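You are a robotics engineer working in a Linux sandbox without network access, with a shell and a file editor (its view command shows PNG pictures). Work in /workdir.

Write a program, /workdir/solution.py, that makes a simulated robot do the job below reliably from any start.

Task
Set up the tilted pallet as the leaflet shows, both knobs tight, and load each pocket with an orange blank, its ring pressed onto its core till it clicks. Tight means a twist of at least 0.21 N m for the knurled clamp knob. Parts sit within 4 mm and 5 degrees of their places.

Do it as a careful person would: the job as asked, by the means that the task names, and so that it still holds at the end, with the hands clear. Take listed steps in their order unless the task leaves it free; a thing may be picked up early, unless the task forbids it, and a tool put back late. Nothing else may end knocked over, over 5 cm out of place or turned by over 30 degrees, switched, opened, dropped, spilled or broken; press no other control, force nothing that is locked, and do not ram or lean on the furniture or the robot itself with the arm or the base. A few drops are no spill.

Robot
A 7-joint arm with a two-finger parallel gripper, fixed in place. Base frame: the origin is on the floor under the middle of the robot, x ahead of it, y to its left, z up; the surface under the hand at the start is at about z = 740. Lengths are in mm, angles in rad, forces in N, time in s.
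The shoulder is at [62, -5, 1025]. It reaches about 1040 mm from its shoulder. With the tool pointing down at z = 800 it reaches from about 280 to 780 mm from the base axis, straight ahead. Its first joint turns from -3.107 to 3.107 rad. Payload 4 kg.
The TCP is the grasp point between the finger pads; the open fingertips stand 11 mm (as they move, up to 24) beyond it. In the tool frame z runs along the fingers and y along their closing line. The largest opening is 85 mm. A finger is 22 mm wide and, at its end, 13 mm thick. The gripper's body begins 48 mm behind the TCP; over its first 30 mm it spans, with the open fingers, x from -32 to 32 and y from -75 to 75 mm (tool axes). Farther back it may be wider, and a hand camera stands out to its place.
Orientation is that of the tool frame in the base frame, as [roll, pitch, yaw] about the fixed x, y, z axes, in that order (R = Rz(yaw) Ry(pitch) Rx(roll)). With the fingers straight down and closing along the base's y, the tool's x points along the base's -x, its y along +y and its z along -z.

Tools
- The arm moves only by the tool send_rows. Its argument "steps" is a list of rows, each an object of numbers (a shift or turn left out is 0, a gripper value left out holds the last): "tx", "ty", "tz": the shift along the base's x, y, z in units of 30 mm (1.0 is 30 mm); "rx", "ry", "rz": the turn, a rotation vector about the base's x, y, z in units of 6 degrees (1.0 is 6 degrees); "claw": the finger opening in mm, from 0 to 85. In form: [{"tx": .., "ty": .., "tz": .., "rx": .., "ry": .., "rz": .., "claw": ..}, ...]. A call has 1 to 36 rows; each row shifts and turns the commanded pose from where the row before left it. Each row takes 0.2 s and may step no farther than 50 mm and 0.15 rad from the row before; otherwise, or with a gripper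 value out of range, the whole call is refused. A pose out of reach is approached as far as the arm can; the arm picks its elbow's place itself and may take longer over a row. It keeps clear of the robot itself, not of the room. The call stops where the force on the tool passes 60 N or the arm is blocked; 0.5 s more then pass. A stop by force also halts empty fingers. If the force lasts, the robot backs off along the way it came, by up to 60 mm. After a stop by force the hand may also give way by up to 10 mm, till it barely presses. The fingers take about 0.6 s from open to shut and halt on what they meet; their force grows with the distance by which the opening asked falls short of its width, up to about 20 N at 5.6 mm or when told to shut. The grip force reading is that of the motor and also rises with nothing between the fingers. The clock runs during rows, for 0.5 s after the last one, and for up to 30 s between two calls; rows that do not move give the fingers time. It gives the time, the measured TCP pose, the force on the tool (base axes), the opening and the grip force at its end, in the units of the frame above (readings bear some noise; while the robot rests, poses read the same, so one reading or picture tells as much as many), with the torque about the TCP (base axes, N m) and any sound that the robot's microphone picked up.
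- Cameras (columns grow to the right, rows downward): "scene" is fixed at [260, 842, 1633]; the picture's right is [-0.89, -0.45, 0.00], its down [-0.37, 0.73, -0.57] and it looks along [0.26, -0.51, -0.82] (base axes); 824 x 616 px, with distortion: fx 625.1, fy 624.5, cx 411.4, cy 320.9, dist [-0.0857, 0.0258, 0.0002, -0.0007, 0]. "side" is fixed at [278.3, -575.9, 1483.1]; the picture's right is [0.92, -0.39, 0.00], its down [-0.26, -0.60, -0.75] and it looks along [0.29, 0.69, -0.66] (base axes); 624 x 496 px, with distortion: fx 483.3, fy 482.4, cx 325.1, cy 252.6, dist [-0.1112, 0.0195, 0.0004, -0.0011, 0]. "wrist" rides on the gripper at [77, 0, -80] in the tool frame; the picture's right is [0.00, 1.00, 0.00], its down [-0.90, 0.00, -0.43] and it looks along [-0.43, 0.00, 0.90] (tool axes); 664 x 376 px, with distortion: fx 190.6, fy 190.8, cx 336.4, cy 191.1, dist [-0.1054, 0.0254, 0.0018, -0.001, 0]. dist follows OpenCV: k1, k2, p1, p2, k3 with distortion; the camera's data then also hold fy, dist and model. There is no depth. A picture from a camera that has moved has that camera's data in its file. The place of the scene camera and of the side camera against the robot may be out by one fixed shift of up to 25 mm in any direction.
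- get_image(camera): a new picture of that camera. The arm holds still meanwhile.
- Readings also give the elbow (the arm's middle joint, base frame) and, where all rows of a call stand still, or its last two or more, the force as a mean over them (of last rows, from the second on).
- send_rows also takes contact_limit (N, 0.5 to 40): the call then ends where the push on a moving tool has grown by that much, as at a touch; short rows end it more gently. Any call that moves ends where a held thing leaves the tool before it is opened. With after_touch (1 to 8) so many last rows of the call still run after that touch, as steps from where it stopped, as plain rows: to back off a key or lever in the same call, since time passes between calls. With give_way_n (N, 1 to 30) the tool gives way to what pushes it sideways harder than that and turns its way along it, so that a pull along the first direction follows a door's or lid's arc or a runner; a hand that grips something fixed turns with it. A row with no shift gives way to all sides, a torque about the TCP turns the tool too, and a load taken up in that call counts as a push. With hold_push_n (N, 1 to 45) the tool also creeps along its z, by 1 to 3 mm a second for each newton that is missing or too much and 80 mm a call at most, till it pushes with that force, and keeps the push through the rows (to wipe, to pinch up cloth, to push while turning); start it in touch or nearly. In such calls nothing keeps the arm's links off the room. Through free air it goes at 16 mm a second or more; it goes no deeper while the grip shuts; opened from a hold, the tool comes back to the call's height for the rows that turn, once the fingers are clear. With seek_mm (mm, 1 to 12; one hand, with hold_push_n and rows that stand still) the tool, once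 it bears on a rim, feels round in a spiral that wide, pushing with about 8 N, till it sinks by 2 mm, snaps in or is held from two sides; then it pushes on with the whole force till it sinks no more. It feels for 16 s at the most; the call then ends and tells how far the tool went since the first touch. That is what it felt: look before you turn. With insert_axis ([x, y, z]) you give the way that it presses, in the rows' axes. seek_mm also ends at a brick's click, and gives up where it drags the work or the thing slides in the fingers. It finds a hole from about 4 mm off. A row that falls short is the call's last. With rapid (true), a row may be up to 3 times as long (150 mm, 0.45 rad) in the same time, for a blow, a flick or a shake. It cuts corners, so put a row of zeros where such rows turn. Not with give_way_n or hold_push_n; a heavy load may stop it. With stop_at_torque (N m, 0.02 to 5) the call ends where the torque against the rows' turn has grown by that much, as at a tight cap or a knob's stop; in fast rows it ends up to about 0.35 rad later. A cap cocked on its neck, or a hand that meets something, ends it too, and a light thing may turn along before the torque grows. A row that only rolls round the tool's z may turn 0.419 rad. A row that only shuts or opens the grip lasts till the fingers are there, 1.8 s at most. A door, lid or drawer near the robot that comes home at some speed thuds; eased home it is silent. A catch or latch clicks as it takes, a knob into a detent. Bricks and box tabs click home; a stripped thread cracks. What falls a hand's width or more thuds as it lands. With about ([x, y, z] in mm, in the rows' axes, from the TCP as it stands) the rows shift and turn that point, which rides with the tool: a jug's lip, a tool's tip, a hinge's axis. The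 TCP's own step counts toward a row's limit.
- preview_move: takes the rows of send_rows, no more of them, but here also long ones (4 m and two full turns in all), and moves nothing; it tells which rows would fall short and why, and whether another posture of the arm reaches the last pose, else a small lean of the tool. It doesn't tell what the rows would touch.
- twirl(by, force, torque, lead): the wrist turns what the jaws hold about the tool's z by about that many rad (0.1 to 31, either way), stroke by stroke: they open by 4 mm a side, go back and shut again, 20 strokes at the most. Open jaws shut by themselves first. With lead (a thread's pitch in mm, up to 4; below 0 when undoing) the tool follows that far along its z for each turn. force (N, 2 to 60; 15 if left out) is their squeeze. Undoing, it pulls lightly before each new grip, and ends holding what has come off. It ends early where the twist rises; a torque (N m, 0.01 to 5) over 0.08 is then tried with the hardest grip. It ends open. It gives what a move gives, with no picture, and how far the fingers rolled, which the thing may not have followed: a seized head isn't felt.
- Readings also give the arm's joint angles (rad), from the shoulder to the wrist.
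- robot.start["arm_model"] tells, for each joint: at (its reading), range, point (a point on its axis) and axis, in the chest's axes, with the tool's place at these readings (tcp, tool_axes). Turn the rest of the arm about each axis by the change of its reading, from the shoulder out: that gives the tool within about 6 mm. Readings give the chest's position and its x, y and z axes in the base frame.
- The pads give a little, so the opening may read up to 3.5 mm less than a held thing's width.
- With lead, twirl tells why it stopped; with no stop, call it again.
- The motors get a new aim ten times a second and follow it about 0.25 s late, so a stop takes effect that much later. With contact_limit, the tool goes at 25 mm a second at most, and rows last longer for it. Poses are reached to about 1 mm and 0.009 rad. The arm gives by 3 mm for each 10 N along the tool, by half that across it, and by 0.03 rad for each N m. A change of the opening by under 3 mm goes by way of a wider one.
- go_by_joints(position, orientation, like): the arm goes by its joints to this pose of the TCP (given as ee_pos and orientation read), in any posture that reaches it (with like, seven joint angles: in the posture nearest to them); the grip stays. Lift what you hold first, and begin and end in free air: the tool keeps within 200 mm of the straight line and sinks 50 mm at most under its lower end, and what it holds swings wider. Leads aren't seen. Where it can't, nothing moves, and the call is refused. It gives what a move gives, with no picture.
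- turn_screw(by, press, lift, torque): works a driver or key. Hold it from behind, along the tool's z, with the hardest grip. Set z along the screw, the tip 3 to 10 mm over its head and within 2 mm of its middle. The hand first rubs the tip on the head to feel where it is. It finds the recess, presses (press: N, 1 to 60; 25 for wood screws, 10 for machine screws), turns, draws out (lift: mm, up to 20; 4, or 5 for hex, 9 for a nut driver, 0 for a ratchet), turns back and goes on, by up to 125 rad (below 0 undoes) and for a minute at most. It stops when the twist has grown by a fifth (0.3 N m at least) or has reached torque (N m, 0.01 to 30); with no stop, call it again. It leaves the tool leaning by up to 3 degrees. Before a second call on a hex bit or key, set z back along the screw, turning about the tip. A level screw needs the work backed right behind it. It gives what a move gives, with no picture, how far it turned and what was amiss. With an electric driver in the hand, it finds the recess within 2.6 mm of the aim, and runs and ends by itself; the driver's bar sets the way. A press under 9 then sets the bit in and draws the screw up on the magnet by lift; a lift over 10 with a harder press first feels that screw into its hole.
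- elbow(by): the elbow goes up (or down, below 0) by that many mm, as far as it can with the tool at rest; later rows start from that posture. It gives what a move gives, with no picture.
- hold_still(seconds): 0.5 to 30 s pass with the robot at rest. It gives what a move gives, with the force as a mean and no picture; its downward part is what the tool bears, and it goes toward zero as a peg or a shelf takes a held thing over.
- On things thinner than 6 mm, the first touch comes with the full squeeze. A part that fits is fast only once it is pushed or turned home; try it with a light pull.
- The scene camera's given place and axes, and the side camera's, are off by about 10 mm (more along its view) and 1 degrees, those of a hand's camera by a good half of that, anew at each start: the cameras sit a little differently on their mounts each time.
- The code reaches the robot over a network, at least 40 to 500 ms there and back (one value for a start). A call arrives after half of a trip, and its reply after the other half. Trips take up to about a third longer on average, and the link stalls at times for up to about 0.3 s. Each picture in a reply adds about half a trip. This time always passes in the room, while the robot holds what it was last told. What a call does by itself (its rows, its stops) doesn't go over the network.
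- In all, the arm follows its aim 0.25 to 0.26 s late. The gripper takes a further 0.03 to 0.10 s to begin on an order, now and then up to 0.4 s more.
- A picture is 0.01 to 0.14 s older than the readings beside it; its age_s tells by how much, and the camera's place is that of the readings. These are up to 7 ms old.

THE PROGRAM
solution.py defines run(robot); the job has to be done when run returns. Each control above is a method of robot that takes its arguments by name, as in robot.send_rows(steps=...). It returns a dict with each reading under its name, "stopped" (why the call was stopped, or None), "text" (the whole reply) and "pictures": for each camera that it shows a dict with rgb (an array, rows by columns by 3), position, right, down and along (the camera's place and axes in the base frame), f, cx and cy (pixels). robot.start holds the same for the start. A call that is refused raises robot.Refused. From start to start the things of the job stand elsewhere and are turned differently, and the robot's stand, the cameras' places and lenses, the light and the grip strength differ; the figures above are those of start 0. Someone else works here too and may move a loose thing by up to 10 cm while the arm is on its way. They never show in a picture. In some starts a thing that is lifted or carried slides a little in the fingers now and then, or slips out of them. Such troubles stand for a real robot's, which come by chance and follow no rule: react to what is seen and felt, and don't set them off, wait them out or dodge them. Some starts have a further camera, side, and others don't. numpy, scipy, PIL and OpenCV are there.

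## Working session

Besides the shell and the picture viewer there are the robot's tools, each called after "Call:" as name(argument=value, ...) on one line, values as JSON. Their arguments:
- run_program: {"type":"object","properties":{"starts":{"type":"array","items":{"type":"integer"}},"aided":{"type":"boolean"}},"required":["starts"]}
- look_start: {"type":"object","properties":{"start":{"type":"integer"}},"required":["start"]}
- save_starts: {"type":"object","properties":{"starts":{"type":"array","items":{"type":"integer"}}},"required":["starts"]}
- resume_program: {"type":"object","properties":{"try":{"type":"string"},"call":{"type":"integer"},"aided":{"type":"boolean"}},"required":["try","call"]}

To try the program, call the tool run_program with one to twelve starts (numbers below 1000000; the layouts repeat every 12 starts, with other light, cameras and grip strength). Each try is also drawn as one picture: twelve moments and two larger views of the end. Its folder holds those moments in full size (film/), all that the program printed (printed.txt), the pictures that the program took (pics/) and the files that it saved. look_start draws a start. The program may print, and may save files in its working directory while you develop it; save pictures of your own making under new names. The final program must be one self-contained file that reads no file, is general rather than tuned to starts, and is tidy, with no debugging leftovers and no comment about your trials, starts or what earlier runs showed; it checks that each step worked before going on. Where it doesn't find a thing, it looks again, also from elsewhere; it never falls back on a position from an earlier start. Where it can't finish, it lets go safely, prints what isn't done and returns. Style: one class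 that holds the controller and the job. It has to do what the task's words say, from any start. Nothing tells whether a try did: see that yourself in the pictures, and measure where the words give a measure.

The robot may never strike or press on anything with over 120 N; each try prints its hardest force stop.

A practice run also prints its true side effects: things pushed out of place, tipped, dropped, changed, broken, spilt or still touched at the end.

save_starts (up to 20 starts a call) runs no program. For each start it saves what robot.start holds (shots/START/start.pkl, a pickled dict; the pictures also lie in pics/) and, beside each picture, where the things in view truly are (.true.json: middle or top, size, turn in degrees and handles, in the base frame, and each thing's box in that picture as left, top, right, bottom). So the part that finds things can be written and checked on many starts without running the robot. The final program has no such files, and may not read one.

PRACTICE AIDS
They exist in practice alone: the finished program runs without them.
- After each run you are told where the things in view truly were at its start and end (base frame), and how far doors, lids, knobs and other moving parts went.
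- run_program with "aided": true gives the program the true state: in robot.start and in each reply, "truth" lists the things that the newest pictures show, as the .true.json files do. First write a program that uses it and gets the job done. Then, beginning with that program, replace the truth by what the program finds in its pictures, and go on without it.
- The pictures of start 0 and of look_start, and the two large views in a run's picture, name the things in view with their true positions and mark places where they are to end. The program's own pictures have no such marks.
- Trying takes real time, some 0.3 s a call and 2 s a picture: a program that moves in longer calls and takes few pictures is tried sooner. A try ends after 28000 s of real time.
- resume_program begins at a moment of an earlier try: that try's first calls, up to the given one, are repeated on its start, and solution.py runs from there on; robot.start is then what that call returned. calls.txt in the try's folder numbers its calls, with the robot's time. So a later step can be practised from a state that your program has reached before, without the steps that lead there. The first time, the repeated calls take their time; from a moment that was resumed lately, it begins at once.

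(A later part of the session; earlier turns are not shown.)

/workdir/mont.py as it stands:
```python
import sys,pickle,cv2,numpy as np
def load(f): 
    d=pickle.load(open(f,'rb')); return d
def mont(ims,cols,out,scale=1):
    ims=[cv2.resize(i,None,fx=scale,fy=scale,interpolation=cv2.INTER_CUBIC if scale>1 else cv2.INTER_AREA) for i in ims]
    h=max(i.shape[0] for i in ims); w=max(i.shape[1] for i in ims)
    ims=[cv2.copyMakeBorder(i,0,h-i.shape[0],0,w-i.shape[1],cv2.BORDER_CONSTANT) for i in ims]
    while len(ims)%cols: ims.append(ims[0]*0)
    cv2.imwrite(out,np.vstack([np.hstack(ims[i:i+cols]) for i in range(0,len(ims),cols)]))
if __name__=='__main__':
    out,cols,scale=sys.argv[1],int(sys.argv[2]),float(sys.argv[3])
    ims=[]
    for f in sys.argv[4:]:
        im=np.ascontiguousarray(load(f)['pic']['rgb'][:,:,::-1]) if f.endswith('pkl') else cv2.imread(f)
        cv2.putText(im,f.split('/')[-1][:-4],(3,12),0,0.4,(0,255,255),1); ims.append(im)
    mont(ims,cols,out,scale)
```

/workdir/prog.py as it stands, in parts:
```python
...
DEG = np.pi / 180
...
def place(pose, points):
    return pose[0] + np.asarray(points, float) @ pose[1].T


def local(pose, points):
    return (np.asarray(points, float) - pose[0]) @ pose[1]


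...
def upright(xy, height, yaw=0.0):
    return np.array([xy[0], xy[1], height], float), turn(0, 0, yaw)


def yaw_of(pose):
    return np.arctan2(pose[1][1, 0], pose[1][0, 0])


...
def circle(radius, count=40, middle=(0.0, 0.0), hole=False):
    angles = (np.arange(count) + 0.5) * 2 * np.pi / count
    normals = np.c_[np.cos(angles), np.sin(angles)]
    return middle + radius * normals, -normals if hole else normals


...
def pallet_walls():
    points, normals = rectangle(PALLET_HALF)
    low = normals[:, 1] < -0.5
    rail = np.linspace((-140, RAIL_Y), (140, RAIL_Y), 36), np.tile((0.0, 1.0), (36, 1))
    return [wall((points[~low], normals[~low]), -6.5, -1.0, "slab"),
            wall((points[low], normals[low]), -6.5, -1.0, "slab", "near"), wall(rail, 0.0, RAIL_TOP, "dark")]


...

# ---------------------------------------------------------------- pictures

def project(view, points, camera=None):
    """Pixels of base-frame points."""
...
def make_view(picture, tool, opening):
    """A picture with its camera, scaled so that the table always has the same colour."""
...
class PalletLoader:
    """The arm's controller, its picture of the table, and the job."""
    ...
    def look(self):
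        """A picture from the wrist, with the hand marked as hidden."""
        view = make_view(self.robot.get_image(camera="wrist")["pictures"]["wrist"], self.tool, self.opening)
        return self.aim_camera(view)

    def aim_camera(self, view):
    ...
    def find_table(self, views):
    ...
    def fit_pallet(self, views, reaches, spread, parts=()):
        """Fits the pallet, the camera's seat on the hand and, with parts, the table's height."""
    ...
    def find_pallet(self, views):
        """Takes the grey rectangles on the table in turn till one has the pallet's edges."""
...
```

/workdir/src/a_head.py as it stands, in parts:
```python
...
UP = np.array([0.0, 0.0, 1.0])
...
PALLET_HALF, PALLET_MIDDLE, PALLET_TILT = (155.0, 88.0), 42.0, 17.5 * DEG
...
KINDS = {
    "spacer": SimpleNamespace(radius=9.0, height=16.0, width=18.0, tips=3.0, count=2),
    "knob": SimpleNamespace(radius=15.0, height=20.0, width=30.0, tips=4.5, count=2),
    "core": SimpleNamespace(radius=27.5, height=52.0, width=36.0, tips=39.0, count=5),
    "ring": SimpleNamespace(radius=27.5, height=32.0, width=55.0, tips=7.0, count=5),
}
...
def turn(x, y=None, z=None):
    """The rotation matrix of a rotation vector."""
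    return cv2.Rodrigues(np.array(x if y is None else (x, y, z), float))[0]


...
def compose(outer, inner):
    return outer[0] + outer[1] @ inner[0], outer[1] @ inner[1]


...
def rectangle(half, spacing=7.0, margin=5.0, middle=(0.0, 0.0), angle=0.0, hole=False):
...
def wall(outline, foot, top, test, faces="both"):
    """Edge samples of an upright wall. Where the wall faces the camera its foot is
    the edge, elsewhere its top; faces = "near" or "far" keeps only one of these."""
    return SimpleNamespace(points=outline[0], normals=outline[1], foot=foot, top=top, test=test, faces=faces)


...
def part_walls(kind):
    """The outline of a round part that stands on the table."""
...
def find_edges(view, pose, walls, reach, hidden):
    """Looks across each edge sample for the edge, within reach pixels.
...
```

Call:
run_program(starts=[24,25,26,27,28,29,30,31,32,33,34,35], aided=true)

```text
start 24: the program ran to its end; ended at 51 s after 22 calls; force stops 0; side effects: none; picture: runs/010_start24/film.png
truly, at the start (base frame, mm): pocket plate middle [624.0, 567.0, 754.0], turned -75.0 degrees; brass spacer middle [503.0, 153.0, 748.0], turned 5.0 degrees; brass spacer middle [674.0, -17.0, 748.0], turned 161.0 degrees; orange cored blank middle [500.0, 218.0, 766.0], turned 179.0 degrees; orange cored blank middle [769.0, -60.0, 766.0], turned 77.0 degrees; orange cored blank middle [473.0, -151.0, 766.0], turned 56.0 degrees; orange cored blank middle [510.0, 37.0, 766.0], turned -170.0 degrees; orange cored blank middle [798.0, 150.0, 766.0], turned -177.0 degrees; knurled clamp knob middle [490.0, 344.0, 750.0], turned 133.0 degrees; knurled clamp knob middle [463.0, 290.0, 750.0], turned 7.0 degrees; orange blank ring middle [745.0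, -148.0, 756.0], turned -125.0 degrees; orange blank ring middle [587.0, -47.0, 756.0], turned -71.0 degrees; orange blank ring middle [725.0, -283.0, 756.0], turned 33.0 degrees; orange blank ring middle [617.0, -213.0, 756.0], turned 158.0 degrees; orange blank ring middle [470.0, -241.0, 756.0], turned 8.0 degrees
truly, at the end (base frame, mm): pocket plate middle [624.0, 567.0, 754.0], turned -75.0 degrees; brass spacer middle [503.0, 153.0, 748.0], turned 5.0 degrees; brass spacer middle [674.0, -17.0, 748.0], turned 161.0 degrees; orange cored blank middle [500.0, 218.0, 766.0], turned 179.0 degrees; orange cored blank middle [769.0, -60.0, 766.0], turned 77.0 degrees; orange cored blank middle [473.0, -151.0, 766.0], turned 56.0 degrees; orange cored blank middle [510.0, 37.0, 766.0], turned -170.0 degrees; orange cored blank middle [798.0, 150.0, 766.0], turned -177.0 degrees; knurled clamp knob middle [490.0, 344.0, 750.0], turned 133.0 degrees; knurled clamp knob middle [463.0, 290.0, 750.0], turned 7.0 degrees; orange blank ring middle [745.0, -148.0, 756.0], turned -125.0 degrees; orange blank ring middle [587.0, -47.0, 756.0], turned -71.0 degrees; orange blank ring middle [725.0, -283.0, 756.0], turned 33.0 degrees; orange blank ring middle [617.0, -213.0, 756.0], turned 158.0 degrees; orange blank ring middle [470.0, -241.0, 756.0], turned 8.0 degrees
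[649.1 196.  778.8] -90.3131735672376
calls 23 real 52 in calls 51

start 25: the program ran to its end; ended at 51 s after 22 calls; force stops 0; side effects: none; picture: runs/010_start25/film.png
truly, at the start (base frame, mm): pocket plate middle [101.0, 613.0, 754.0], turned -123.0 degrees; brass spacer middle [124.0, 368.0, 748.0], turned -42.0 degrees; brass spacer middle [265.0, 335.0, 748.0], turned 15.0 degrees; orange cored blank middle [558.0, -50.0, 766.0], turned 100.0 degrees; orange cored blank middle [534.0, 226.0, 766.0], turned 9.0 degrees; orange cored blank middle [634.0, -7.0, 766.0], turned 43.0 degrees; orange cored blank middle [767.0, 3.0, 766.0], turned -110.0 degrees; orange cored blank middle [808.0, 188.0, 766.0], turned -55.0 degrees; knurled clamp knob middle [281.0, 236.0, 750.0], turned 103.0 degrees; knurled clamp knob middle [552.0, 393.0, 750.0], turned -116.0 degrees; orange blank ring middle [568.0, 84.0, 756.0], turned -62.0 degrees; orange blank ring middle [758.0, 322.0, 756.0], turned -155.0 degrees; orange blank ring middle [699.0, 218.0, 756.0], turned -179.0 degrees; orange blank ring middle [733.0, 122.0, 756.0], turned 165.0 degrees; orange blank ring middle [388.0, 125.0, 756.0], turned 41.0 degrees
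truly, at the end (base frame, mm): pocket plate middle [101.0, 613.0, 754.0], turned -123.0 degrees; brass spacer middle [124.0, 368.0, 748.0], turned -42.0 degrees; brass spacer middle [265.0, 335.0, 748.0], turned 15.0 degrees; orange cored blank middle [558.0, -50.0, 766.0], turned 100.0 degrees; orange cored blank middle [534.0, 226.0, 766.0], turned 9.0 degrees; orange cored blank middle [634.0, -7.0, 766.0], turned 43.0 degrees; orange cored blank middle [767.0, 3.0, 766.0], turned -110.0 degrees; orange cored blank middle [808.0, 188.0, 766.0], turned -55.0 degrees; knurled clamp knob middle [281.0, 236.0, 750.0], turned 103.0 degrees; knurled clamp knob middle [552.0, 393.0, 750.0], turned -116.0 degrees; orange blank ring middle [568.0, 84.0, 756.0], turned -62.0 degrees; orange blank ring middle [758.0, 322.0, 756.0], turned -155.0 degrees; orange blank ring middle [699.0, 218.0, 756.0], turned -179.0 degrees; orange blank ring middle [733.0, 122.0, 756.0], turned 165.0 degrees; orange blank ring middle [388.0, 125.0, 756.0], turned 41.0 degrees; leaflet middle [574.0, 641.0, 873.0], turned -35.0 degrees
[390.1 388.4 775.2] -45.246506179070614
calls 23 real 45 in calls 44

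start 26: the program ran to its end; ended at 55 s after 22 calls; force stops 0; side effects: none; picture: runs/010_start26/film.png
truly, at the start (base frame, mm): pocket plate middle [543.0, 538.0, 754.0], turned -5.0 degrees; brass spacer middle [358.0, 150.0, 748.0], turned 150.0 degrees; brass spacer middle [473.0, -31.0, 748.0], turned 54.0 degrees; orange cored blank middle [338.0, -135.0, 766.0], turned 100.0 degrees; orange cored blank middle [424.0, 81.0, 766.0], turned -50.0 degrees; orange cored blank middle [483.0, -274.0, 766.0], turned 89.0 degrees; orange cored blank middle [799.0, -46.0, 766.0], turned -100.0 degrees; orange cored blank middle [681.0, -95.0, 766.0], turned -50.0 degrees; knurled clamp knob middle [425.0, 360.0, 750.0], turned 45.0 degrees; knurled clamp knob middle [341.0, 236.0, 750.0], turned -59.0 degrees; orange blank ring middle [386.0, -252.0, 756.0], turned -22.0 degrees; orange blank ring middle [556.0, -74.0, 756.0], turned -108.0 degrees; orange blank ring middle [644.0, -191.0, 756.0], turned -178.0 degrees; orange blank ring middle [502.0, -177.0, 756.0], turned -169.0 degrees; orange blank ring middle [702.0, -274.0, 756.0], turned 23.0 degrees
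truly, at the end (base frame, mm): pocket plate middle [543.0, 538.0, 754.0], turned -5.0 degrees; brass spacer middle [358.0, 150.0, 748.0], turned 150.0 degrees; brass spacer middle [473.0, -31.0, 748.0], turned 54.0 degrees; orange cored blank middle [338.0, -135.0, 766.0], turned 100.0 degrees; orange cored blank middle [424.0, 81.0, 766.0], turned -50.0 degrees; orange cored blank middle [483.0, -274.0, 766.0], turned 89.0 degrees; orange cored blank middle [799.0, -46.0, 766.0], turned -100.0 degrees; orange cored blank middle [681.0, -95.0, 766.0], turned -50.0 degrees; knurled clamp knob middle [425.0, 360.0, 750.0], turned 45.0 degrees; knurled clamp knob middle [341.0, 236.0, 750.0], turned -59.0 degrees; orange blank ring middle [386.0, -252.0, 756.0], turned -22.0 degrees; orange blank ring middle [556.0, -74.0, 756.0], turned -108.0 degrees; orange blank ring middle [644.0, -191.0, 756.0], turned -178.0 degrees; orange blank ring middle [502.0, -177.0, 756.0], turned -169.0 degrees; orange blank ring middle [702.0, -274.0, 756.0], turned 23.0 degrees
[551.5 198.7 779. ] -90.1986781712518
calls 23 real 49 in calls 48

start 27: the program ran to its end; ended at 50 s after 22 calls; force stops 0; side effects: none; picture: runs/010_start27/film.png
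truly, at the start (base frame, mm): pocket plate middle [139.0, 651.0, 754.0], turned -97.0 degrees; brass spacer middle [229.0, 481.0, 748.0], turned 119.0 degrees; brass spacer middle [332.0, 558.0, 748.0], turned -69.0 degrees; orange cored blank middle [453.0, 111.0, 766.0], turned 77.0 degrees; orange cored blank middle [655.0, 275.0, 766.0], turned 133.0 degrees; orange cored blank middle [635.0, 50.0, 766.0], turned -154.0 degrees; orange cored blank middle [659.0, 154.0, 766.0], turned 8.0 degrees; orange cored blank middle [711.0, 359.0, 766.0], turned 167.0 degrees; knurled clamp knob middle [329.0, 308.0, 750.0], turned -140.0 degrees; knurled clamp knob middle [431.0, 252.0, 750.0], turned 26.0 degrees; orange blank ring middle [533.0, 30.0, 756.0], turned -157.0 degrees; orange blank ring middle [544.0, 170.0, 756.0], turned 87.0 degrees; orange blank ring middle [512.0, 528.0, 756.0], turned -76.0 degrees; orange blank ring middle [771.0, 62.0, 756.0], turned 2.0 degrees; orange blank ring middle [770.0, 235.0, 756.0], turned -161.0 degrees
truly, at the end (base frame, mm): pocket plate middle [139.0, 651.0, 754.0], turned -97.0 degrees; brass spacer middle [229.0, 481.0, 748.0], turned 119.0 degrees; brass spacer middle [332.0, 558.0, 748.0], turned -69.0 degrees; orange cored blank middle [453.0, 111.0, 766.0], turned 77.0 degrees; orange cored blank middle [655.0, 275.0, 766.0], turned 133.0 degrees; orange cored blank middle [635.0, 50.0, 766.0], turned -154.0 degrees; orange cored blank middle [659.0, 154.0, 766.0], turned 8.0 degrees; orange cored blank middle [711.0, 359.0, 766.0], turned 167.0 degrees; knurled clamp knob middle [329.0, 308.0, 750.0], turned -140.0 degrees; knurled clamp knob middle [431.0, 252.0, 750.0], turned 26.0 degrees; orange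 blank ring middle [533.0, 30.0, 756.0], turned -157.0 degrees; orange blank ring middle [544.0, 170.0, 756.0], turned 87.0 degrees; orange blank ring middle [512.0, 528.0, 756.0], turned -76.0 degrees; orange blank ring middle [771.0, 62.0, 756.0], turned 2.0 degrees; orange blank ring middle [770.0, 235.0, 756.0], turned -161.0 degrees; leaflet middle [725.0, 588.0, 873.0], turned -39.0 degrees
[456.3 390.5 782.4] -44.64901581965269
calls 23 real 46 in calls 45

start 28: the program ran to its end; ended at 57 s after 22 calls; force stops 0; side effects: none; picture: runs/010_start28/film.png
truly, at the start (base frame, mm): pocket plate middle [148.0, 733.0, 754.0], turned -21.0 degrees; brass spacer middle [480.0, 558.0, 748.0], turned -89.0 degrees; brass spacer middle [528.0, 543.0, 748.0], turned 107.0 degrees; orange cored blank middle [209.0, 464.0, 766.0], turned 139.0 degrees; orange cored blank middle [599.0, 224.0, 766.0], turned 10.0 degrees; orange cored blank middle [699.0, 187.0, 766.0], turned 142.0 degrees; orange cored blank middle [831.0, 310.0, 766.0], turned 2.0 degrees; orange cored blank middle [602.0, 446.0, 766.0], turned -159.0 degrees; knurled clamp knob middle [292.0, 326.0, 750.0], turned 108.0 degrees; knurled clamp knob middle [251.0, 399.0, 750.0], turned 65.0 degrees; orange blank ring middle [523.0, 55.0, 756.0], turned 71.0 degrees; orange blank ring middle [692.0, 346.0, 756.0], turned 147.0 degrees; orange blank ring middle [620.0, 98.0, 756.0], turned 11.0 degrees; orange blank ring middle [442.0, 152.0, 756.0], turned 105.0 degrees; orange blank ring middle [506.0, 260.0, 756.0], turned -148.0 degrees
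truly, at the end (base frame, mm): pocket plate middle [148.0, 733.0, 754.0], turned -21.0 degrees; brass spacer middle [480.0, 558.0, 748.0], turned -89.0 degrees; brass spacer middle [528.0, 543.0, 748.0], turned 107.0 degrees; orange cored blank middle [209.0, 464.0, 766.0], turned 139.0 degrees; orange cored blank middle [599.0, 224.0, 766.0], turned 10.0 degrees; orange cored blank middle [699.0, 187.0, 766.0], turned 142.0 degrees; orange cored blank middle [831.0, 310.0, 766.0], turned 2.0 degrees; orange cored blank middle [602.0, 446.0, 766.0], turned -159.0 degrees; knurled clamp knob middle [292.0, 326.0, 750.0], turned 108.0 degrees; knurled clamp knob middle [251.0, 399.0, 750.0], turned 65.0 degrees; orange blank ring middle [523.0, 55.0, 756.0], turned 71.0 degrees; orange blank ring middle [692.0, 346.0, 756.0], turned 147.0 degrees; orange blank ring middle [620.0, 98.0, 756.0], turned 11.0 degrees; orange blank ring middle [442.0, 152.0, 756.0], turned 105.0 degrees; orange blank ring middle [506.0, 260.0, 756.0], turned -148.0 degrees; leaflet middle [608.0, 726.0, 873.0], turned -49.0 degrees
[384.  460.6 792.4] -44.555648392981716
calls 23 real 47 in calls 45

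start 29: the program ran to its end; ended at 56 s after 22 calls; force stops 0; side effects: none; picture: runs/010_start29/film.png
truly, at the start (base frame, mm): pocket plate middle [31.0, 681.0, 754.0], turned -147.0 degrees; brass spacer middle [116.0, 564.0, 748.0], turned -127.0 degrees; brass spacer middle [447.0, 593.0, 748.0], turned 49.0 degrees; orange cored blank middle [402.0, 143.0, 766.0], turned -112.0 degrees; orange cored blank middle [723.0, 93.0, 766.0], turned -87.0 degrees; orange cored blank middle [514.0, 110.0, 766.0], turned 65.0 degrees; orange cored blank middle [534.0, 260.0, 766.0], turned 93.0 degrees; orange cored blank middle [572.0, 435.0, 766.0], turned 177.0 degrees; knurled clamp knob middle [80.0, 422.0, 750.0], turned -160.0 degrees; knurled clamp knob middle [438.0, 523.0, 750.0], turned 28.0 degrees; orange blank ring middle [592.0, 54.0, 756.0], turned 125.0 degrees; orange blank ring middle [307.0, 258.0, 756.0], turned -45.0 degrees; orange blank ring middle [756.0, 338.0, 756.0], turned -103.0 degrees; orange blank ring middle [616.0, 154.0, 756.0], turned 159.0 degrees; orange blank ring middle [648.0, 273.0, 756.0], turned 30.0 degrees
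truly, at the end (base frame, mm): pocket plate middle [31.0, 681.0, 754.0], turned -147.0 degrees; brass spacer middle [116.0, 564.0, 748.0], turned -127.0 degrees; brass spacer middle [447.0, 593.0, 748.0], turned 49.0 degrees; orange cored blank middle [402.0, 143.0, 766.0], turned -112.0 degrees; orange cored blank middle [723.0, 93.0, 766.0], turned -87.0 degrees; orange cored blank middle [514.0, 110.0, 766.0], turned 65.0 degrees; orange cored blank middle [534.0, 260.0, 766.0], turned 93.0 degrees; orange cored blank middle [572.0, 435.0, 766.0], turned 177.0 degrees; knurled clamp knob middle [80.0, 422.0, 750.0], turned -160.0 degrees; knurled clamp knob middle [438.0, 523.0, 750.0], turned 28.0 degrees; orange blank ring middle [592.0, 54.0, 756.0], turned 125.0 degrees; orange blank ring middle [307.0, 258.0, 756.0], turned -45.0 degrees; orange blank ring middle [756.0, 338.0, 756.0], turned -103.0 degrees; orange blank ring middle [616.0, 154.0, 756.0], turned 159.0 degrees; orange blank ring middle [648.0, 273.0, 756.0], turned 30.0 degrees; leaflet middle [523.0, 742.0, 873.0], turned -42.0 degrees
[318.1 460.2 775.3] -45.04839382688573
calls 23 real 52 in calls 51

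start 30: the program ran to its end; ended at 51 s after 22 calls; force stops 0; side effects: none; picture: runs/010_start30/film.png
truly, at the start (base frame, mm): pocket plate middle [598.0, 574.0, 754.0], turned 98.0 degrees; brass spacer middle [741.0, 332.0, 748.0], turned -176.0 degrees; brass spacer middle [400.0, -121.0, 748.0], turned -138.0 degrees; orange cored blank middle [374.0, 42.0, 766.0], turned -13.0 degrees; orange cored blank middle [562.0, -48.0, 766.0], turned -4.0 degrees; orange cored blank middle [383.0, -211.0, 766.0], turned 24.0 degrees; orange cored blank middle [665.0, 112.0, 766.0], turned -47.0 degrees; orange cored blank middle [656.0, -14.0, 766.0], turned -4.0 degrees; knurled clamp knob middle [448.0, 295.0, 750.0], turned 2.0 degrees; knurled clamp knob middle [426.0, 350.0, 750.0], turned 31.0 degrees; orange blank ring middle [378.0, -45.0, 756.0], turned -80.0 degrees; orange blank ring middle [459.0, -19.0, 756.0], turned -7.0 degrees; orange blank ring middle [845.0, -139.0, 756.0], turned -72.0 degrees; orange blank ring middle [535.0, -154.0, 756.0], turned -160.0 degrees; orange blank ring middle [627.0, -150.0, 756.0], turned -164.0 degrees
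truly, at the end (base frame, mm): pocket plate middle [598.0, 574.0, 754.0], turned 98.0 degrees; brass spacer middle [741.0, 332.0, 748.0], turned -176.0 degrees; brass spacer middle [400.0, -121.0, 748.0], turned -138.0 degrees; orange cored blank middle [374.0, 42.0, 766.0], turned -13.0 degrees; orange cored blank middle [562.0, -48.0, 766.0], turned -4.0 degrees; orange cored blank middle [383.0, -211.0, 766.0], turned 24.0 degrees; orange cored blank middle [665.0, 112.0, 766.0], turned -47.0 degrees; orange cored blank middle [656.0, -14.0, 766.0], turned -4.0 degrees; knurled clamp knob middle [448.0, 295.0, 750.0], turned 2.0 degrees; knurled clamp knob middle [426.0, 350.0, 750.0], turned 31.0 degrees; orange blank ring middle [378.0, -45.0, 756.0], turned -80.0 degrees; orange blank ring middle [459.0, -19.0, 756.0], turned -7.0 degrees; orange blank ring middle [845.0, -139.0, 756.0], turned -72.0 degrees; orange blank ring middle [535.0, -154.0, 756.0], turned -160.0 degrees; orange blank ring middle [627.0, -150.0, 756.0], turned -164.0 degrees
[552.6 200.9 782.8] -90.05163161902472
calls 23 real 47 in calls 45

start 31: the program ran to its end; ended at 47 s after 22 calls; force stops 0; side effects: none; picture: runs/010_start31/film.png
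truly, at the start (base frame, mm): pocket plate middle [189.0, 655.0, 754.0], turned -45.0 degrees; brass spacer middle [450.0, 337.0, 748.0], turned 175.0 degrees; brass spacer middle [248.0, 445.0, 748.0], turned -164.0 degrees; orange cored blank middle [450.0, 221.0, 766.0], turned 173.0 degrees; orange cored blank middle [810.0, 311.0, 766.0], turned 155.0 degrees; orange cored blank middle [753.0, 103.0, 766.0], turned 38.0 degrees; orange cored blank middle [738.0, 240.0, 766.0], turned 103.0 degrees; orange cored blank middle [691.0, -25.0, 766.0], turned 173.0 degrees; knurled clamp knob middle [273.0, 390.0, 750.0], turned 11.0 degrees; knurled clamp knob middle [626.0, 249.0, 750.0], turned -73.0 degrees; orange blank ring middle [648.0, 56.0, 756.0], turned -39.0 degrees; orange blank ring middle [535.0, 166.0, 756.0], turned -11.0 degrees; orange blank ring middle [617.0, 539.0, 756.0], turned 101.0 degrees; orange blank ring middle [880.0, 105.0, 756.0], turned 140.0 degrees; orange blank ring middle [754.0, 407.0, 756.0], turned -95.0 degrees
truly, at the end (base frame, mm): pocket plate middle [189.0, 655.0, 754.0], turned -45.0 degrees; brass spacer middle [450.0, 337.0, 748.0], turned 175.0 degrees; brass spacer middle [248.0, 445.0, 748.0], turned -164.0 degrees; orange cored blank middle [450.0, 221.0, 766.0], turned 173.0 degrees; orange cored blank middle [810.0, 311.0, 766.0], turned 155.0 degrees; orange cored blank middle [753.0, 103.0, 766.0], turned 38.0 degrees; orange cored blank middle [738.0, 240.0, 766.0], turned 103.0 degrees; orange cored blank middle [691.0, -25.0, 766.0], turned 173.0 degrees; knurled clamp knob middle [273.0, 390.0, 750.0], turned 11.0 degrees; knurled clamp knob middle [626.0, 249.0, 750.0], turned -73.0 degrees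; orange blank ring middle [648.0, 56.0, 756.0], turned -39.0 degrees; orange blank ring middle [535.0, 166.0, 756.0], turned -11.0 degrees; orange blank ring middle [617.0, 539.0, 756.0], turned 101.0 degrees; orange blank ring middle [880.0, 105.0, 756.0], turned 140.0 degrees; orange blank ring middle [754.0, 407.0, 756.0], turned -95.0 degrees; leaflet middle [690.0, 703.0, 873.0], turned -44.0 degrees
[494.7 424.6 784.3] -45.032024162233974
calls 23 real 47 in calls 46

start 32: the program ran to its end; ended at 50 s after 22 calls; force stops 0; side effects: none; picture: runs/010_start32/film.png
truly, at the start (base frame, mm): pocket plate middle [576.0, 240.0, 754.0], turned -92.0 degrees; brass spacer middle [349.0, 64.0, 748.0], turned 92.0 degrees; brass spacer middle [435.0, -163.0, 748.0], turned -144.0 degrees; orange cored blank middle [514.0, -419.0, 766.0], turned -86.0 degrees; orange cored blank middle [543.0, -335.0, 766.0], turned -113.0 degrees; orange cored blank middle [460.0, -526.0, 766.0], turned 6.0 degrees; orange cored blank middle [364.0, -566.0, 766.0], turned 116.0 degrees; orange cored blank middle [664.0, -307.0, 766.0], turned 13.0 degrees; knurled clamp knob middle [455.0, -347.0, 750.0], turned -81.0 degrees; knurled clamp knob middle [676.0, -180.0, 750.0], turned -165.0 degrees; orange blank ring middle [454.0, -655.0, 756.0], turned -85.0 degrees; orange blank ring middle [537.0, -528.0, 756.0], turned -5.0 degrees; orange blank ring middle [380.0, -379.0, 756.0], turned 69.0 degrees; orange blank ring middle [673.0, -617.0, 756.0], turned -77.0 degrees; orange blank ring middle [764.0, -435.0, 756.0], turned 67.0 degrees; leaflet middle [875.0, -151.0, 873.0], turned -86.0 degrees
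truly, at the end (base frame, mm): pocket plate middle [576.0, 240.0, 754.0], turned -92.0 degrees; brass spacer middle [349.0, 64.0, 748.0], turned 92.0 degrees; brass spacer middle [435.0, -163.0, 748.0], turned -144.0 degrees; orange cored blank middle [514.0, -419.0, 766.0], turned -86.0 degrees; orange cored blank middle [543.0, -335.0, 766.0], turned -113.0 degrees; orange cored blank middle [460.0, -526.0, 766.0], turned 6.0 degrees; orange cored blank middle [364.0, -566.0, 766.0], turned 116.0 degrees; orange cored blank middle [664.0, -307.0, 766.0], turned 13.0 degrees; knurled clamp knob middle [455.0, -347.0, 750.0], turned -81.0 degrees; knurled clamp knob middle [676.0, -180.0, 750.0], turned -165.0 degrees; orange blank ring middle [454.0, -655.0, 756.0], turned -85.0 degrees; orange blank ring middle [537.0, -528.0, 756.0], turned -5.0 degrees; orange blank ring middle [380.0, -379.0, 756.0], turned 69.0 degrees; orange blank ring middle [673.0, -617.0, 756.0], turned -77.0 degrees; orange blank ring middle [764.0, -435.0, 756.0], turned 67.0 degrees
[ 549.8 -104.8  785.1] -90.47605872756331
calls 23 real 49 in calls 48

start 33: the program ran to its end; ended at 58 s after 22 calls; force stops 0; side effects: none; picture: runs/010_start33/film.png
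truly, at the start (base frame, mm): pocket plate middle [239.0, 643.0, 754.0], turned 27.0 degrees; brass spacer middle [364.0, 299.0, 748.0], turned -106.0 degrees; brass spacer middle [164.0, 439.0, 748.0], turned -62.0 degrees; orange cored blank middle [675.0, 279.0, 766.0], turned 179.0 degrees; orange cored blank middle [543.0, 33.0, 766.0], turned -162.0 degrees; orange cored blank middle [851.0, 342.0, 766.0], turned 5.0 degrees; orange cored blank middle [699.0, 129.0, 766.0], turned 53.0 degrees; orange cored blank middle [616.0, 423.0, 766.0], turned 65.0 degrees; knurled clamp knob middle [246.0, 411.0, 750.0], turned -127.0 degrees; knurled clamp knob middle [418.0, 221.0, 750.0], turned 48.0 degrees; orange blank ring middle [460.0, 112.0, 756.0], turned 174.0 degrees; orange blank ring middle [747.0, 230.0, 756.0], turned -41.0 degrees; orange blank ring middle [568.0, 506.0, 756.0], turned 81.0 degrees; orange blank ring middle [564.0, 162.0, 756.0], turned -152.0 degrees; orange blank ring middle [653.0, 54.0, 756.0], turned 2.0 degrees
truly, at the end (base frame, mm): pocket plate middle [239.0, 643.0, 754.0], turned 27.0 degrees; brass spacer middle [364.0, 299.0, 748.0], turned -106.0 degrees; brass spacer middle [164.0, 439.0, 748.0], turned -62.0 degrees; orange cored blank middle [675.0, 279.0, 766.0], turned 179.0 degrees; orange cored blank middle [543.0, 33.0, 766.0], turned -162.0 degrees; orange cored blank middle [851.0, 342.0, 766.0], turned 5.0 degrees; orange cored blank middle [699.0, 129.0, 766.0], turned 53.0 degrees; orange cored blank middle [616.0, 423.0, 766.0], turned 65.0 degrees; knurled clamp knob middle [246.0, 411.0, 750.0], turned -127.0 degrees; knurled clamp knob middle [418.0, 221.0, 750.0], turned 48.0 degrees; orange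 blank ring middle [460.0, 112.0, 756.0], turned 174.0 degrees; orange blank ring middle [747.0, 230.0, 756.0], turned -41.0 degrees; orange blank ring middle [568.0, 506.0, 756.0], turned 81.0 degrees; orange blank ring middle [564.0, 162.0, 756.0], turned -152.0 degrees; orange blank ring middle [653.0, 54.0, 756.0], turned 2.0 degrees; leaflet middle [713.0, 620.0, 873.0], turned -45.0 degrees
[459.2 388.2 777. ] -45.07861099522544
calls 23 real 52 in calls 51

start 34: the program ran to its end; ended at 58 s after 22 calls; force stops 0; side effects: none; picture: runs/010_start34/film.png
truly, at the start (base frame, mm): pocket plate middle [243.0, 742.0, 754.0], turned -58.0 degrees; brass spacer middle [230.0, 434.0, 748.0], turned 11.0 degrees; brass spacer middle [288.0, 332.0, 748.0], turned -15.0 degrees; orange cored blank middle [351.0, 302.0, 766.0], turned -67.0 degrees; orange cored blank middle [670.0, 76.0, 766.0], turned 20.0 degrees; orange cored blank middle [546.0, 67.0, 766.0], turned -100.0 degrees; orange cored blank middle [592.0, 153.0, 766.0], turned -163.0 degrees; orange cored blank middle [670.0, 326.0, 766.0], turned 67.0 degrees; knurled clamp knob middle [315.0, 224.0, 750.0], turned 164.0 degrees; knurled clamp knob middle [383.0, 196.0, 750.0], turned 53.0 degrees; orange blank ring middle [615.0, -26.0, 756.0], turned 42.0 degrees; orange blank ring middle [616.0, 423.0, 756.0], turned -67.0 degrees; orange blank ring middle [757.0, 258.0, 756.0], turned 46.0 degrees; orange blank ring middle [774.0, 42.0, 756.0], turned -118.0 degrees; orange blank ring middle [830.0, 122.0, 756.0], turned -179.0 degrees
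truly, at the end (base frame, mm): pocket plate middle [243.0, 742.0, 754.0], turned -58.0 degrees; brass spacer middle [230.0, 434.0, 748.0], turned 11.0 degrees; brass spacer middle [288.0, 332.0, 748.0], turned -15.0 degrees; orange cored blank middle [351.0, 302.0, 766.0], turned -67.0 degrees; orange cored blank middle [670.0, 76.0, 766.0], turned 20.0 degrees; orange cored blank middle [546.0, 67.0, 766.0], turned -100.0 degrees; orange cored blank middle [592.0, 153.0, 766.0], turned -163.0 degrees; orange cored blank middle [670.0, 326.0, 766.0], turned 67.0 degrees; knurled clamp knob middle [315.0, 224.0, 750.0], turned 164.0 degrees; knurled clamp knob middle [383.0, 196.0, 750.0], turned 53.0 degrees; orange blank ring middle [615.0, -26.0, 756.0], turned 42.0 degrees; orange blank ring middle [616.0, 423.0, 756.0], turned -67.0 degrees; orange blank ring middle [757.0, 258.0, 756.0], turned 46.0 degrees; orange blank ring middle [774.0, 42.0, 756.0], turned -118.0 degrees; orange blank ring middle [830.0, 122.0, 756.0], turned -179.0 degrees
[456.8 390.3 784. ] -44.74963726932284
calls 23 real 52 in calls 51

start 35: the program ran to its end; ended at 48 s after 22 calls; force stops 0; side effects: none; picture: runs/010_start35/film.png
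truly, at the start (base frame, mm): pocket plate middle [60.0, 769.0, 754.0], turned 155.0 degrees; brass spacer middle [161.0, 400.0, 748.0], turned 55.0 degrees; brass spacer middle [281.0, 323.0, 748.0], turned 162.0 degrees; orange cored blank middle [388.0, 184.0, 766.0], turned -40.0 degrees; orange cored blank middle [516.0, 68.0, 766.0], turned -144.0 degrees; orange cored blank middle [582.0, 289.0, 766.0], turned 4.0 degrees; orange cored blank middle [750.0, 174.0, 766.0], turned 73.0 degrees; orange cored blank middle [641.0, 472.0, 766.0], turned 134.0 degrees; knurled clamp knob middle [155.0, 521.0, 750.0], turned -24.0 degrees; knurled clamp knob middle [306.0, 381.0, 750.0], turned 104.0 degrees; orange blank ring middle [551.0, 145.0, 756.0], turned -58.0 degrees; orange blank ring middle [496.0, 228.0, 756.0], turned 14.0 degrees; orange blank ring middle [557.0, 400.0, 756.0], turned -40.0 degrees; orange blank ring middle [642.0, 221.0, 756.0], turned 163.0 degrees; orange blank ring middle [698.0, 382.0, 756.0], turned 71.0 degrees
truly, at the end (base frame, mm): pocket plate middle [60.0, 769.0, 754.0], turned 155.0 degrees; brass spacer middle [161.0, 400.0, 748.0], turned 55.0 degrees; brass spacer middle [281.0, 323.0, 748.0], turned 162.0 degrees; orange cored blank middle [388.0, 184.0, 766.0], turned -40.0 degrees; orange cored blank middle [516.0, 68.0, 766.0], turned -144.0 degrees; orange cored blank middle [582.0, 289.0, 766.0], turned 4.0 degrees; orange cored blank middle [750.0, 174.0, 766.0], turned 73.0 degrees; orange cored blank middle [641.0, 472.0, 766.0], turned 134.0 degrees; knurled clamp knob middle [155.0, 521.0, 750.0], turned -24.0 degrees; knurled clamp knob middle [306.0, 381.0, 750.0], turned 104.0 degrees; orange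 blank ring middle [551.0, 145.0, 756.0], turned -58.0 degrees; orange blank ring middle [496.0, 228.0, 756.0], turned 14.0 degrees; orange blank ring middle [557.0, 400.0, 756.0], turned -40.0 degrees; orange blank ring middle [642.0, 221.0, 756.0], turned 163.0 degrees; orange blank ring middle [698.0, 382.0, 756.0], turned 71.0 degrees; leaflet middle [497.0, 745.0, 873.0], turned -51.0 degrees
[353.3 494.  786.9] -44.922308079643024
calls 23 real 46 in calls 45
```

```bash
cd /workdir && cat > off.py <<'EOF'
import pickle,time,glob,sys
from prog import *
import prog
from mont import mont
np.set_printoptions(precision=2,suppress=True,linewidth=170)
NAMES={'brass spacer':'spacer','orange cored blank':'core','knurled clamp knob':'knob','orange blank ring':'ring','pocket plate':'plate','leaflet':'leaflet'}
def loadlog(run): return pickle.load(open(glob.glob(f'/workdir/runs/{run}*/log.pkl')[0],'rb'))
def newjob(log):
    class R: start=log[0][2]; Refused=RuntimeError
    return PalletLoader(R)
def views_of(log,j,which=None):
    V=[]; last=log[0][2]; n=0
    for i,(name,kw,r,_) in enumerate(log):
        if name=='get_image':
            if which is None or n in which:
                j.reply=last
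                v=j.aim_camera(make_view(r['pictures']['wrist'],j.tool,j.opening)); v.truth=r.get('truth'); v.call=i; V.append(v)
            n+=1
        elif 'ee_pos' in r: last=r
    return V
def truth_of(V):
    T={}
    for v in V:
        for t in v.truth or []: T[(NAMES[t['name']],round(t['centre'][0]/15),round(t['centre'][1]/15))]=t
    return [(k[0],np.array(t['centre']),t['yaw']) for k,t in T.items()]
def show(v,mask=None,pts=None,s=1,label=None):
    im=np.clip(v.image[:,:,::-1],0,255).astype(np.uint8).copy()
    im=cv2.resize(im,None,fx=s,fy=s,interpolation=cv2.INTER_CUBIC)
    if mask is not None:
        cs,_=cv2.findContours(cv2.resize(mask.astype(np.uint8),None,fx=s,fy=s),cv2.RETR_LIST,cv2.CHAIN_APPROX_NONE); cv2.drawContours(im,cs,-1,(255,0,255),1)
    if pts is not None:
        for p in project(v,pts):
            if abs(p).max()<2000: cv2.circle(im,(int(((p[0]+.5)*s-.5)*16),int(((p[1]+.5)*s-.5)*16)),12,(0,255,255),-1,cv2.LINE_AA,4)
    if label: cv2.putText(im,str(label),(3,12),0,0.45,(0,255,255),1)
    return im
def wallpts(v,pose,walls):
    eye=local(pose,v.camera[0])[:2]; out=[]
    for w in walls:
        near=((eye-w.points)*w.normals).sum(1)>0
        keep={"both":np.ones_like(near),"near":near,"far":~near}[w.faces]
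        out.append(place(pose,np.c_[w.points,np.where(near,w.foot,w.top)][keep]))
    return np.vstack(out)
EOF
cat > t7.py <<'EOF'
from off import *
out={}
for s in range(24,36):
    log=loadlog(f'010_start{s}'); j=newjob(log); V=views_of(log,j); t=time.time()
    j.find_table(V[:3]); j.find_pallet(V[:3])
    f=j.fit_pallet(V[:8],(14,10,7,4),1.0); a=j.mount[0].copy()
    f=j.fit_pallet(V[:8],(3,2),0.5)
    p1=j.pallet[0].copy(); m1=j.mount[0].copy()
    T=truth_of(V)
    parts=[SimpleNamespace(kind=k,pose=upright(c,740)) for k,c,_ in T if k=='ring']
    g=j.fit_pallet(V[:8],(3,2),0.5,parts)
    print(s,p1,m1,'%.2f'%f.share,'|',j.pallet[0],'%.2f %.2f'%(yaw_of(j.pallet)/DEG,np.arcsin(j.pallet[1][2,1])/DEG),j.mount[0],'%.2f'%j.table,g.values[12:].reshape(-1,2).mean(0),'%.2f %.1fs'%(g.share,time.time()-t))
    out[s]=(j.pallet,j.mount,j.table,j.table_edge)
    if s==29: mont([show(v,v.hand,wallpts(v,j.pallet,pallet_walls())) for v in V[:9]],3,'v/m.png')
pickle.dump(out,open('cal.pkl','wb'))
EOF
python3 t7.py
```

```text
24 [649.41 200.04 782.15] [-2.24 -2.46 -6.17] 0.92 | [649.43 200.07 782.39] -89.99 17.20 [-2.2  -2.22 -6.44] 739.57 [0.02 0.14] 0.86 1.4s
25 [388.72 389.18 782.24] [ -1.32   2.65 -11.18] 0.97 | [388.68 389.26 782.18] -44.99 17.23 [ -0.99   2.86 -11.08] 739.65 [0.48 0.49] 0.95 1.7s
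26 [549.59 199.84 782.26] [ 0.27 -1.88 -4.41] 0.95 | [549.57 199.88 782.  ] -89.97 17.28 [ 0.33 -1.91 -4.1 ] 739.57 [0.29 0.16] 0.91 1.5s
27 [459.14 388.63 782.02] [-0.26 -0.78 -0.04] 0.86 | [459.1  388.67 782.11] -45.02 17.10 [-0.06 -0.43 -0.1 ] 739.04 [-0.23 -0.57] 0.85 1.5s
28 [388.09 458.77 781.57] [ 8.85 -2.83 16.54] 0.91 | [388.07 458.8  782.28] -44.96 17.12 [ 9.02 -2.5  15.75] 739.35 [-0.3  -1.03] 0.88 1.4s
29 [317.82 459.28 782.56] [  3.74   1.08 -11.04] 0.98 | [317.75 459.36 782.2 ] -44.96 17.10 [  4.07   1.2  -10.55] 739.48 [ 0.28 -0.09] 0.97 1.3s
30 [550.02 200.42 782.46] [-0.99 -0.51  1.67] 0.86 | [550.02 200.37 782.51] -89.98 17.35 [-1.06 -0.23  1.67] 739.46 [0.85 0.64] 0.86 1.4s
31 [494.59 424.89 782.44] [ 1.07 -0.83  3.  ] 0.94 | [494.54 424.98 782.36] -44.99 17.30 [ 1.25 -0.57  3.13] 739.51 [-0.01  0.42] 0.91 1.2s
32 [549.96 -99.93 782.36] [-9.55 -3.41  4.55] 0.88 | [549.97 -99.92 782.5 ] -90.01 17.18 [-9.58 -3.14  4.41] 739.99 [0.99 0.62] 0.82 1.3s
33 [459.19 389.23 781.95] [-0.91  2.3  -8.31] 0.89 | [459.17 389.27 782.13] -44.99 17.16 [-0.76  2.51 -8.5 ] 739.00 [-0.13  0.34] 0.85 1.5s
34 [458.56 389.03 781.55] [ 2.69 -2.38  3.27] 0.89 | [458.51 389.1  781.74] -45.01 17.11 [ 2.86 -2.14  3.05] 738.35 [-0.61  0.26] 0.82 1.8s
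35 [353.64 494.47 782.45] [-0.04 -1.83  6.39] 0.94 | [353.6  494.52 782.59] -44.92 17.19 [ 0.13 -1.72  6.25] 739.64 [0.31 0.01] 0.82 1.6s
```

View /workdir/v/m.png

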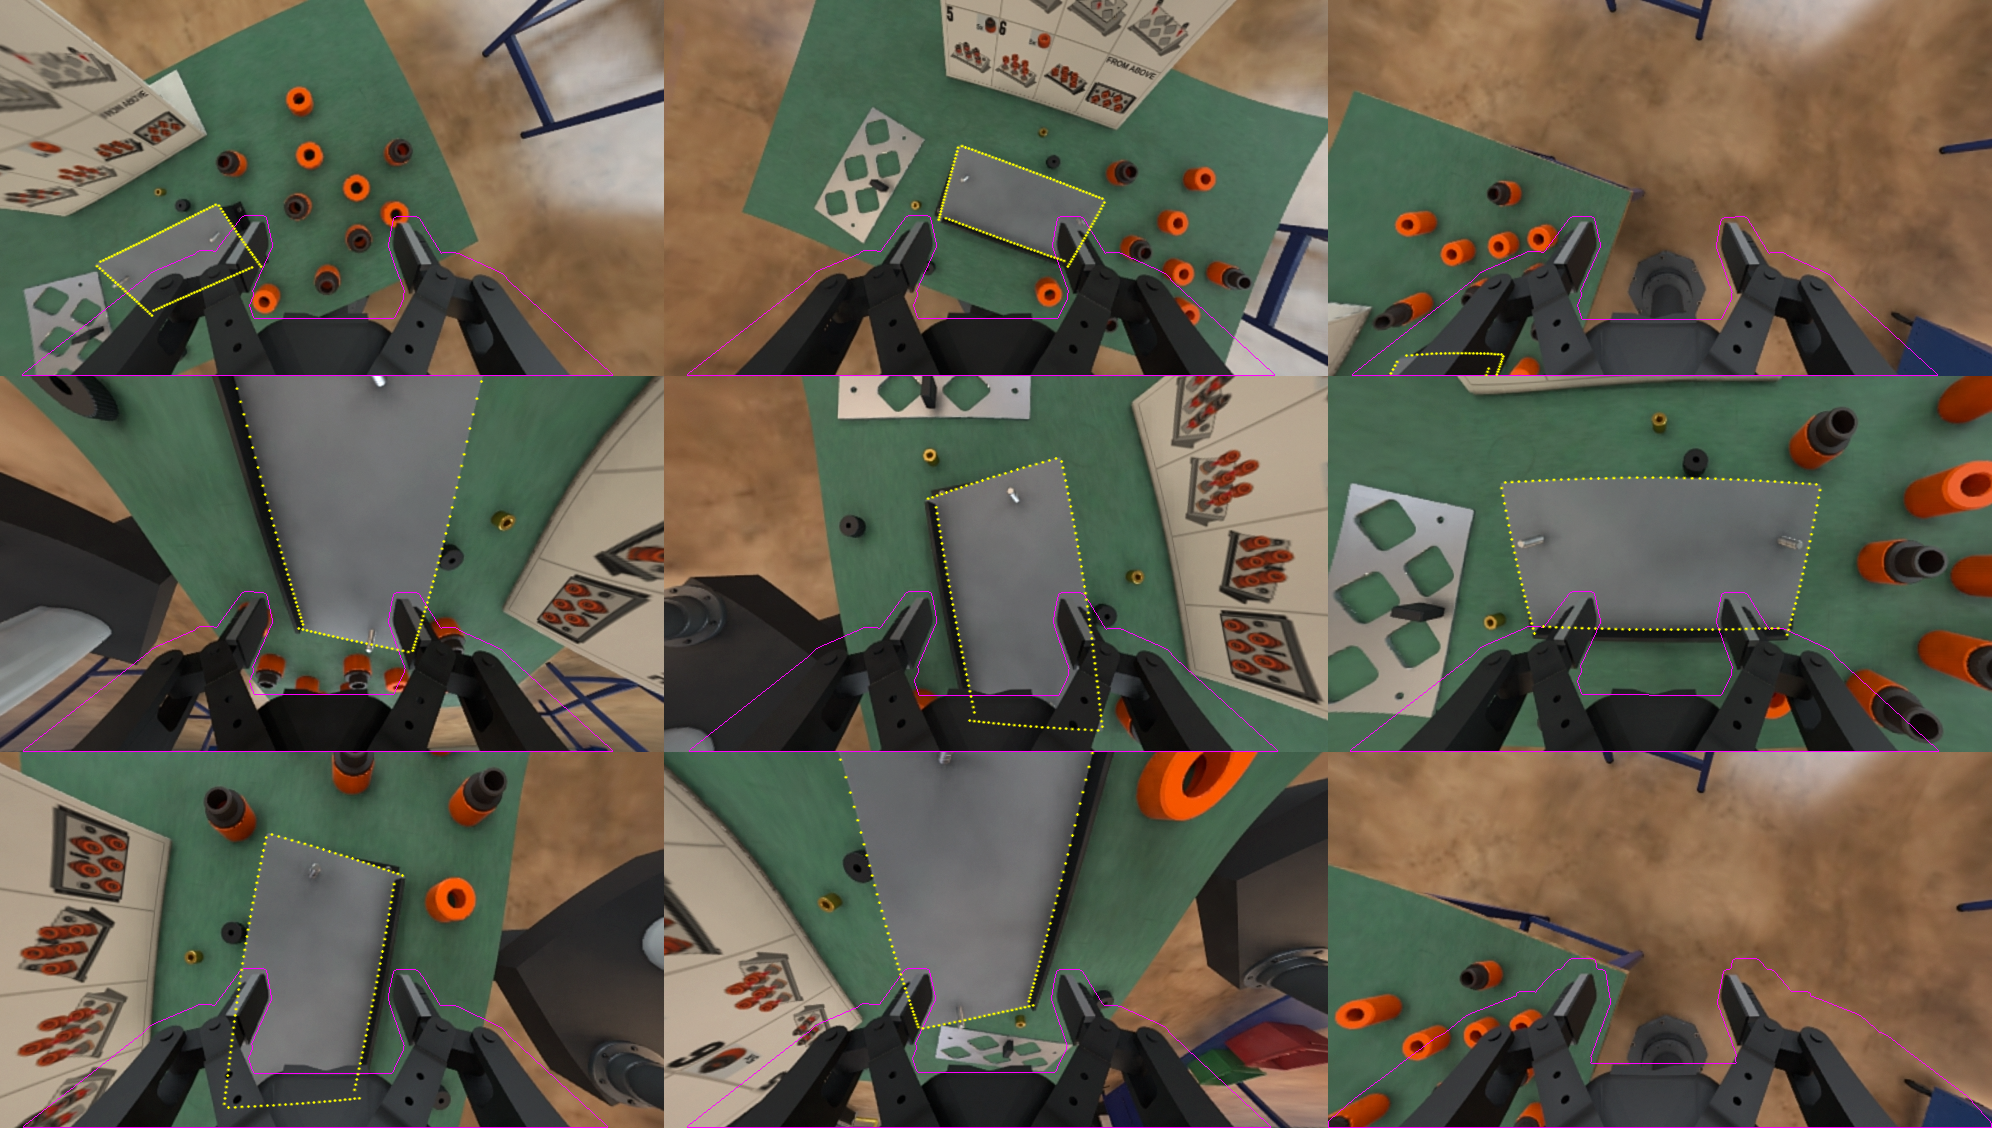

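```bash
cd /workdir && cat > t8.py <<'EOF'
from off import *
from scipy.optimize import least_squares
cal=pickle.load(open('cal.pkl','rb'))
def true_pallet(P):
    yaw=np.round(yaw_of(P)/DEG/45)*45*DEG; R=turn(0,0,yaw); q=np.round(P[0]@R/50)*50
    return R@np.array([q[0],q[1],0]),R@turn(0.3,0,0)
groups=[]; # (start idx, view, pose, name, points, normals3, near flag, pixels, across)
names={}
S=list(range(24,36)); data=[]
p,n=rectangle(PALLET_HALF)
for si,s in enumerate(S):
    log=loadlog(f'010_start{s}'); j=newjob(log); j.pallet,j.mount,j.table,_=cal[s]; V=views_of(log,j)
    TP=true_pallet(j.pallet); TP=(TP[0]+[0,0,782.2],TP[1]); T=truth_of(V)
    for v in V:
        items=[]
        for nm,k in (('side',abs(n[:,0])>.5),('high',n[:,1]>.5),('low',n[:,1]<-.5)):
            for f in ('near','far'):
                if nm=='low' and f=='far': continue
                items.append((nm+f,TP,j.pallet,wall((p[k],n[k]),-6.5,-1.0,'slab',f)))
        r=pallet_walls()[2]
        for f in ('near','far'): items.append(('rail'+f,TP,j.pallet,wall((r.points,r.normals),r.foot,r.top,r.test,f)))
        for k,c,yw in T:
            if k in KINDS and np.linalg.norm(c-v.camera[0])<450:
                for wi,w in enumerate(part_walls(k)):
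                    for f in (('near','far') if w.faces=='both' else (w.faces,)):
                        items.append((k+str(wi)+f,upright(c,740),upright(c,740),wall((w.points,w.normals),w.foot,w.top,w.test,f)))
            if k=='plate':
                pass
        for nm,tp,ep,w in items:
            pts,px,ac,_=find_edges(v,ep,[w],2.5,v.hand)
            if len(pts)<4: continue
            idx=np.linalg.norm(pts[:,None,:2]-w.points[None],axis=-1).argmin(1)
            N=np.c_[w.normals[idx],np.zeros(len(idx))]
            def res(dp=0,h=np.zeros(6)):
                cam=compose(v.given,(j.mount[0]+h[:3],j.mount[1]@turn(h[3:])))
                return ((project(v,place(tp,pts+dp),cam)-px)*ac).sum(1)
            r0=res(); J=np.stack([(res(h=e)-r0)/e.sum() for e in np.diag([.1]*3+[1e-4]*3)],1)
            G=np.c_[(res(0.1*N)-r0)*10,(res(0.1*UP)-r0)*10,np.ones(len(r0))]
            data.append((si,names.setdefault(nm,len(names)),r0,J,G))
pickle.dump((data,names),open('reg.pkl','wb'))
EOF
cat > t9.py <<'EOF'
import pickle,numpy as np
np.set_printoptions(precision=2,suppress=True,linewidth=170)
data,names=pickle.load(open('reg.pkl','rb'))
for usepx in (0,1):
  n=72+3*len(names); A=[];b=[];g=[]
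  for si,gi,r0,J,G in data:
    a=np.zeros((len(r0),n)); a[:,6*si:6*si+6]=J; a[:,72+3*gi:75+3*gi]=G*[1,1,usepx]; A.append(a); b.append(r0); g+= [gi]*len(r0)
  A=np.vstack(A); b=np.concatenate(b); g=np.array(g); x=np.zeros(n)
  for it in range(8):
    r=b+A@x; w=1/(1+(r/0.4)**2); x=-np.linalg.solve(A.T@(A*w[:,None])+np.eye(n)*0.05,A.T@(w*b))
  for nm,gi in names.items(): print('%-14s'%nm,(g==gi).sum(),x[72+3*gi:75+3*gi],'mad %.2f'%np.median(abs(r[g==gi])))
  print(x[:72].reshape(12,6)[:,:3].mean(0),x[:72].reshape(12,6)[:,:3].std(0))
EOF
python3 t8.py && python3 t9.py
```

```text
sidefar        2329 [ 0.25 -0.46 -0.  ] mad 0.23
highfar        2215 [-0.33 -0.22 -0.  ] mad 0.27
railnear       2556 [-0.34 -0.11 -0.  ] mad 0.22
spacer0near    1598 [-0.72 -0.9  -0.  ] mad 0.31
spacer0far     1978 [-0.37 -0.2  -0.  ] mad 0.28
core0near      2602 [-0.02  0.33 -0.  ] mad 0.26
core1far       2040 [ 0.14 -1.27 -0.  ] mad 0.57
core2far       2252 [ 0.27 -0.63 -0.  ] mad 0.52
sidenear       717 [ 0.45  0.62 -0.  ] mad 0.23
ring0near      2032 [-0.47 -0.99 -0.  ] mad 0.23
ring0far       2328 [-0.26 -1.14 -0.  ] mad 0.23
lownear        44 [ 0.32  1.58 -0.  ] mad 0.19
railfar        49 [-0.98 -0.34 -0.  ] mad 0.24
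knob0far       1860 [-0.48 -0.26 -0.  ] mad 0.31
knob0near      989 [-1.    2.91 -0.  ] mad 0.28
highnear       1011 [ 0.11  1.53 -0.  ] mad 0.17
[ 0.07 -0.03  0.34] [0.19 0.2  0.2 ]
sidefar        2329 [ 0.13 -0.66  0.18] mad 0.23
highfar        2215 [-0.73 -0.04  0.36] mad 0.25
railnear       2556 [-0.82 -0.42  0.19] mad 0.22
spacer0near    1598 [ 0.4  -1.25 -0.87] mad 0.31
spacer0far     1978 [-0.35 -0.26 -0.  ] mad 0.29
core0near      2602 [-0.43  0.31  0.26] mad 0.25
core1far       2040 [-0.43 -1.23  0.44] mad 0.56
core2far       2252 [ 0.63 -0.74 -0.22] mad 0.49
sidenear       717 [ 0.46  0.58 -0.  ] mad 0.24
ring0near      2032 [-0.44 -1.02 -0.02] mad 0.23
ring0far       2328 [-0.31 -1.16  0.03] mad 0.22
lownear        44 [-0.73  1.6   0.49] mad 0.17
railfar        49 [ 1.69 -0.6  -1.3 ] mad 0.17
knob0far       1860 [-0.04 -0.16 -0.37] mad 0.30
knob0near      989 [-1.62  2.97  0.42] mad 0.26
highnear       1011 [-1.99  0.96  1.09] mad 0.17
[ 0.08 -0.01  0.37] [0.19 0.2  0.2 ]
```

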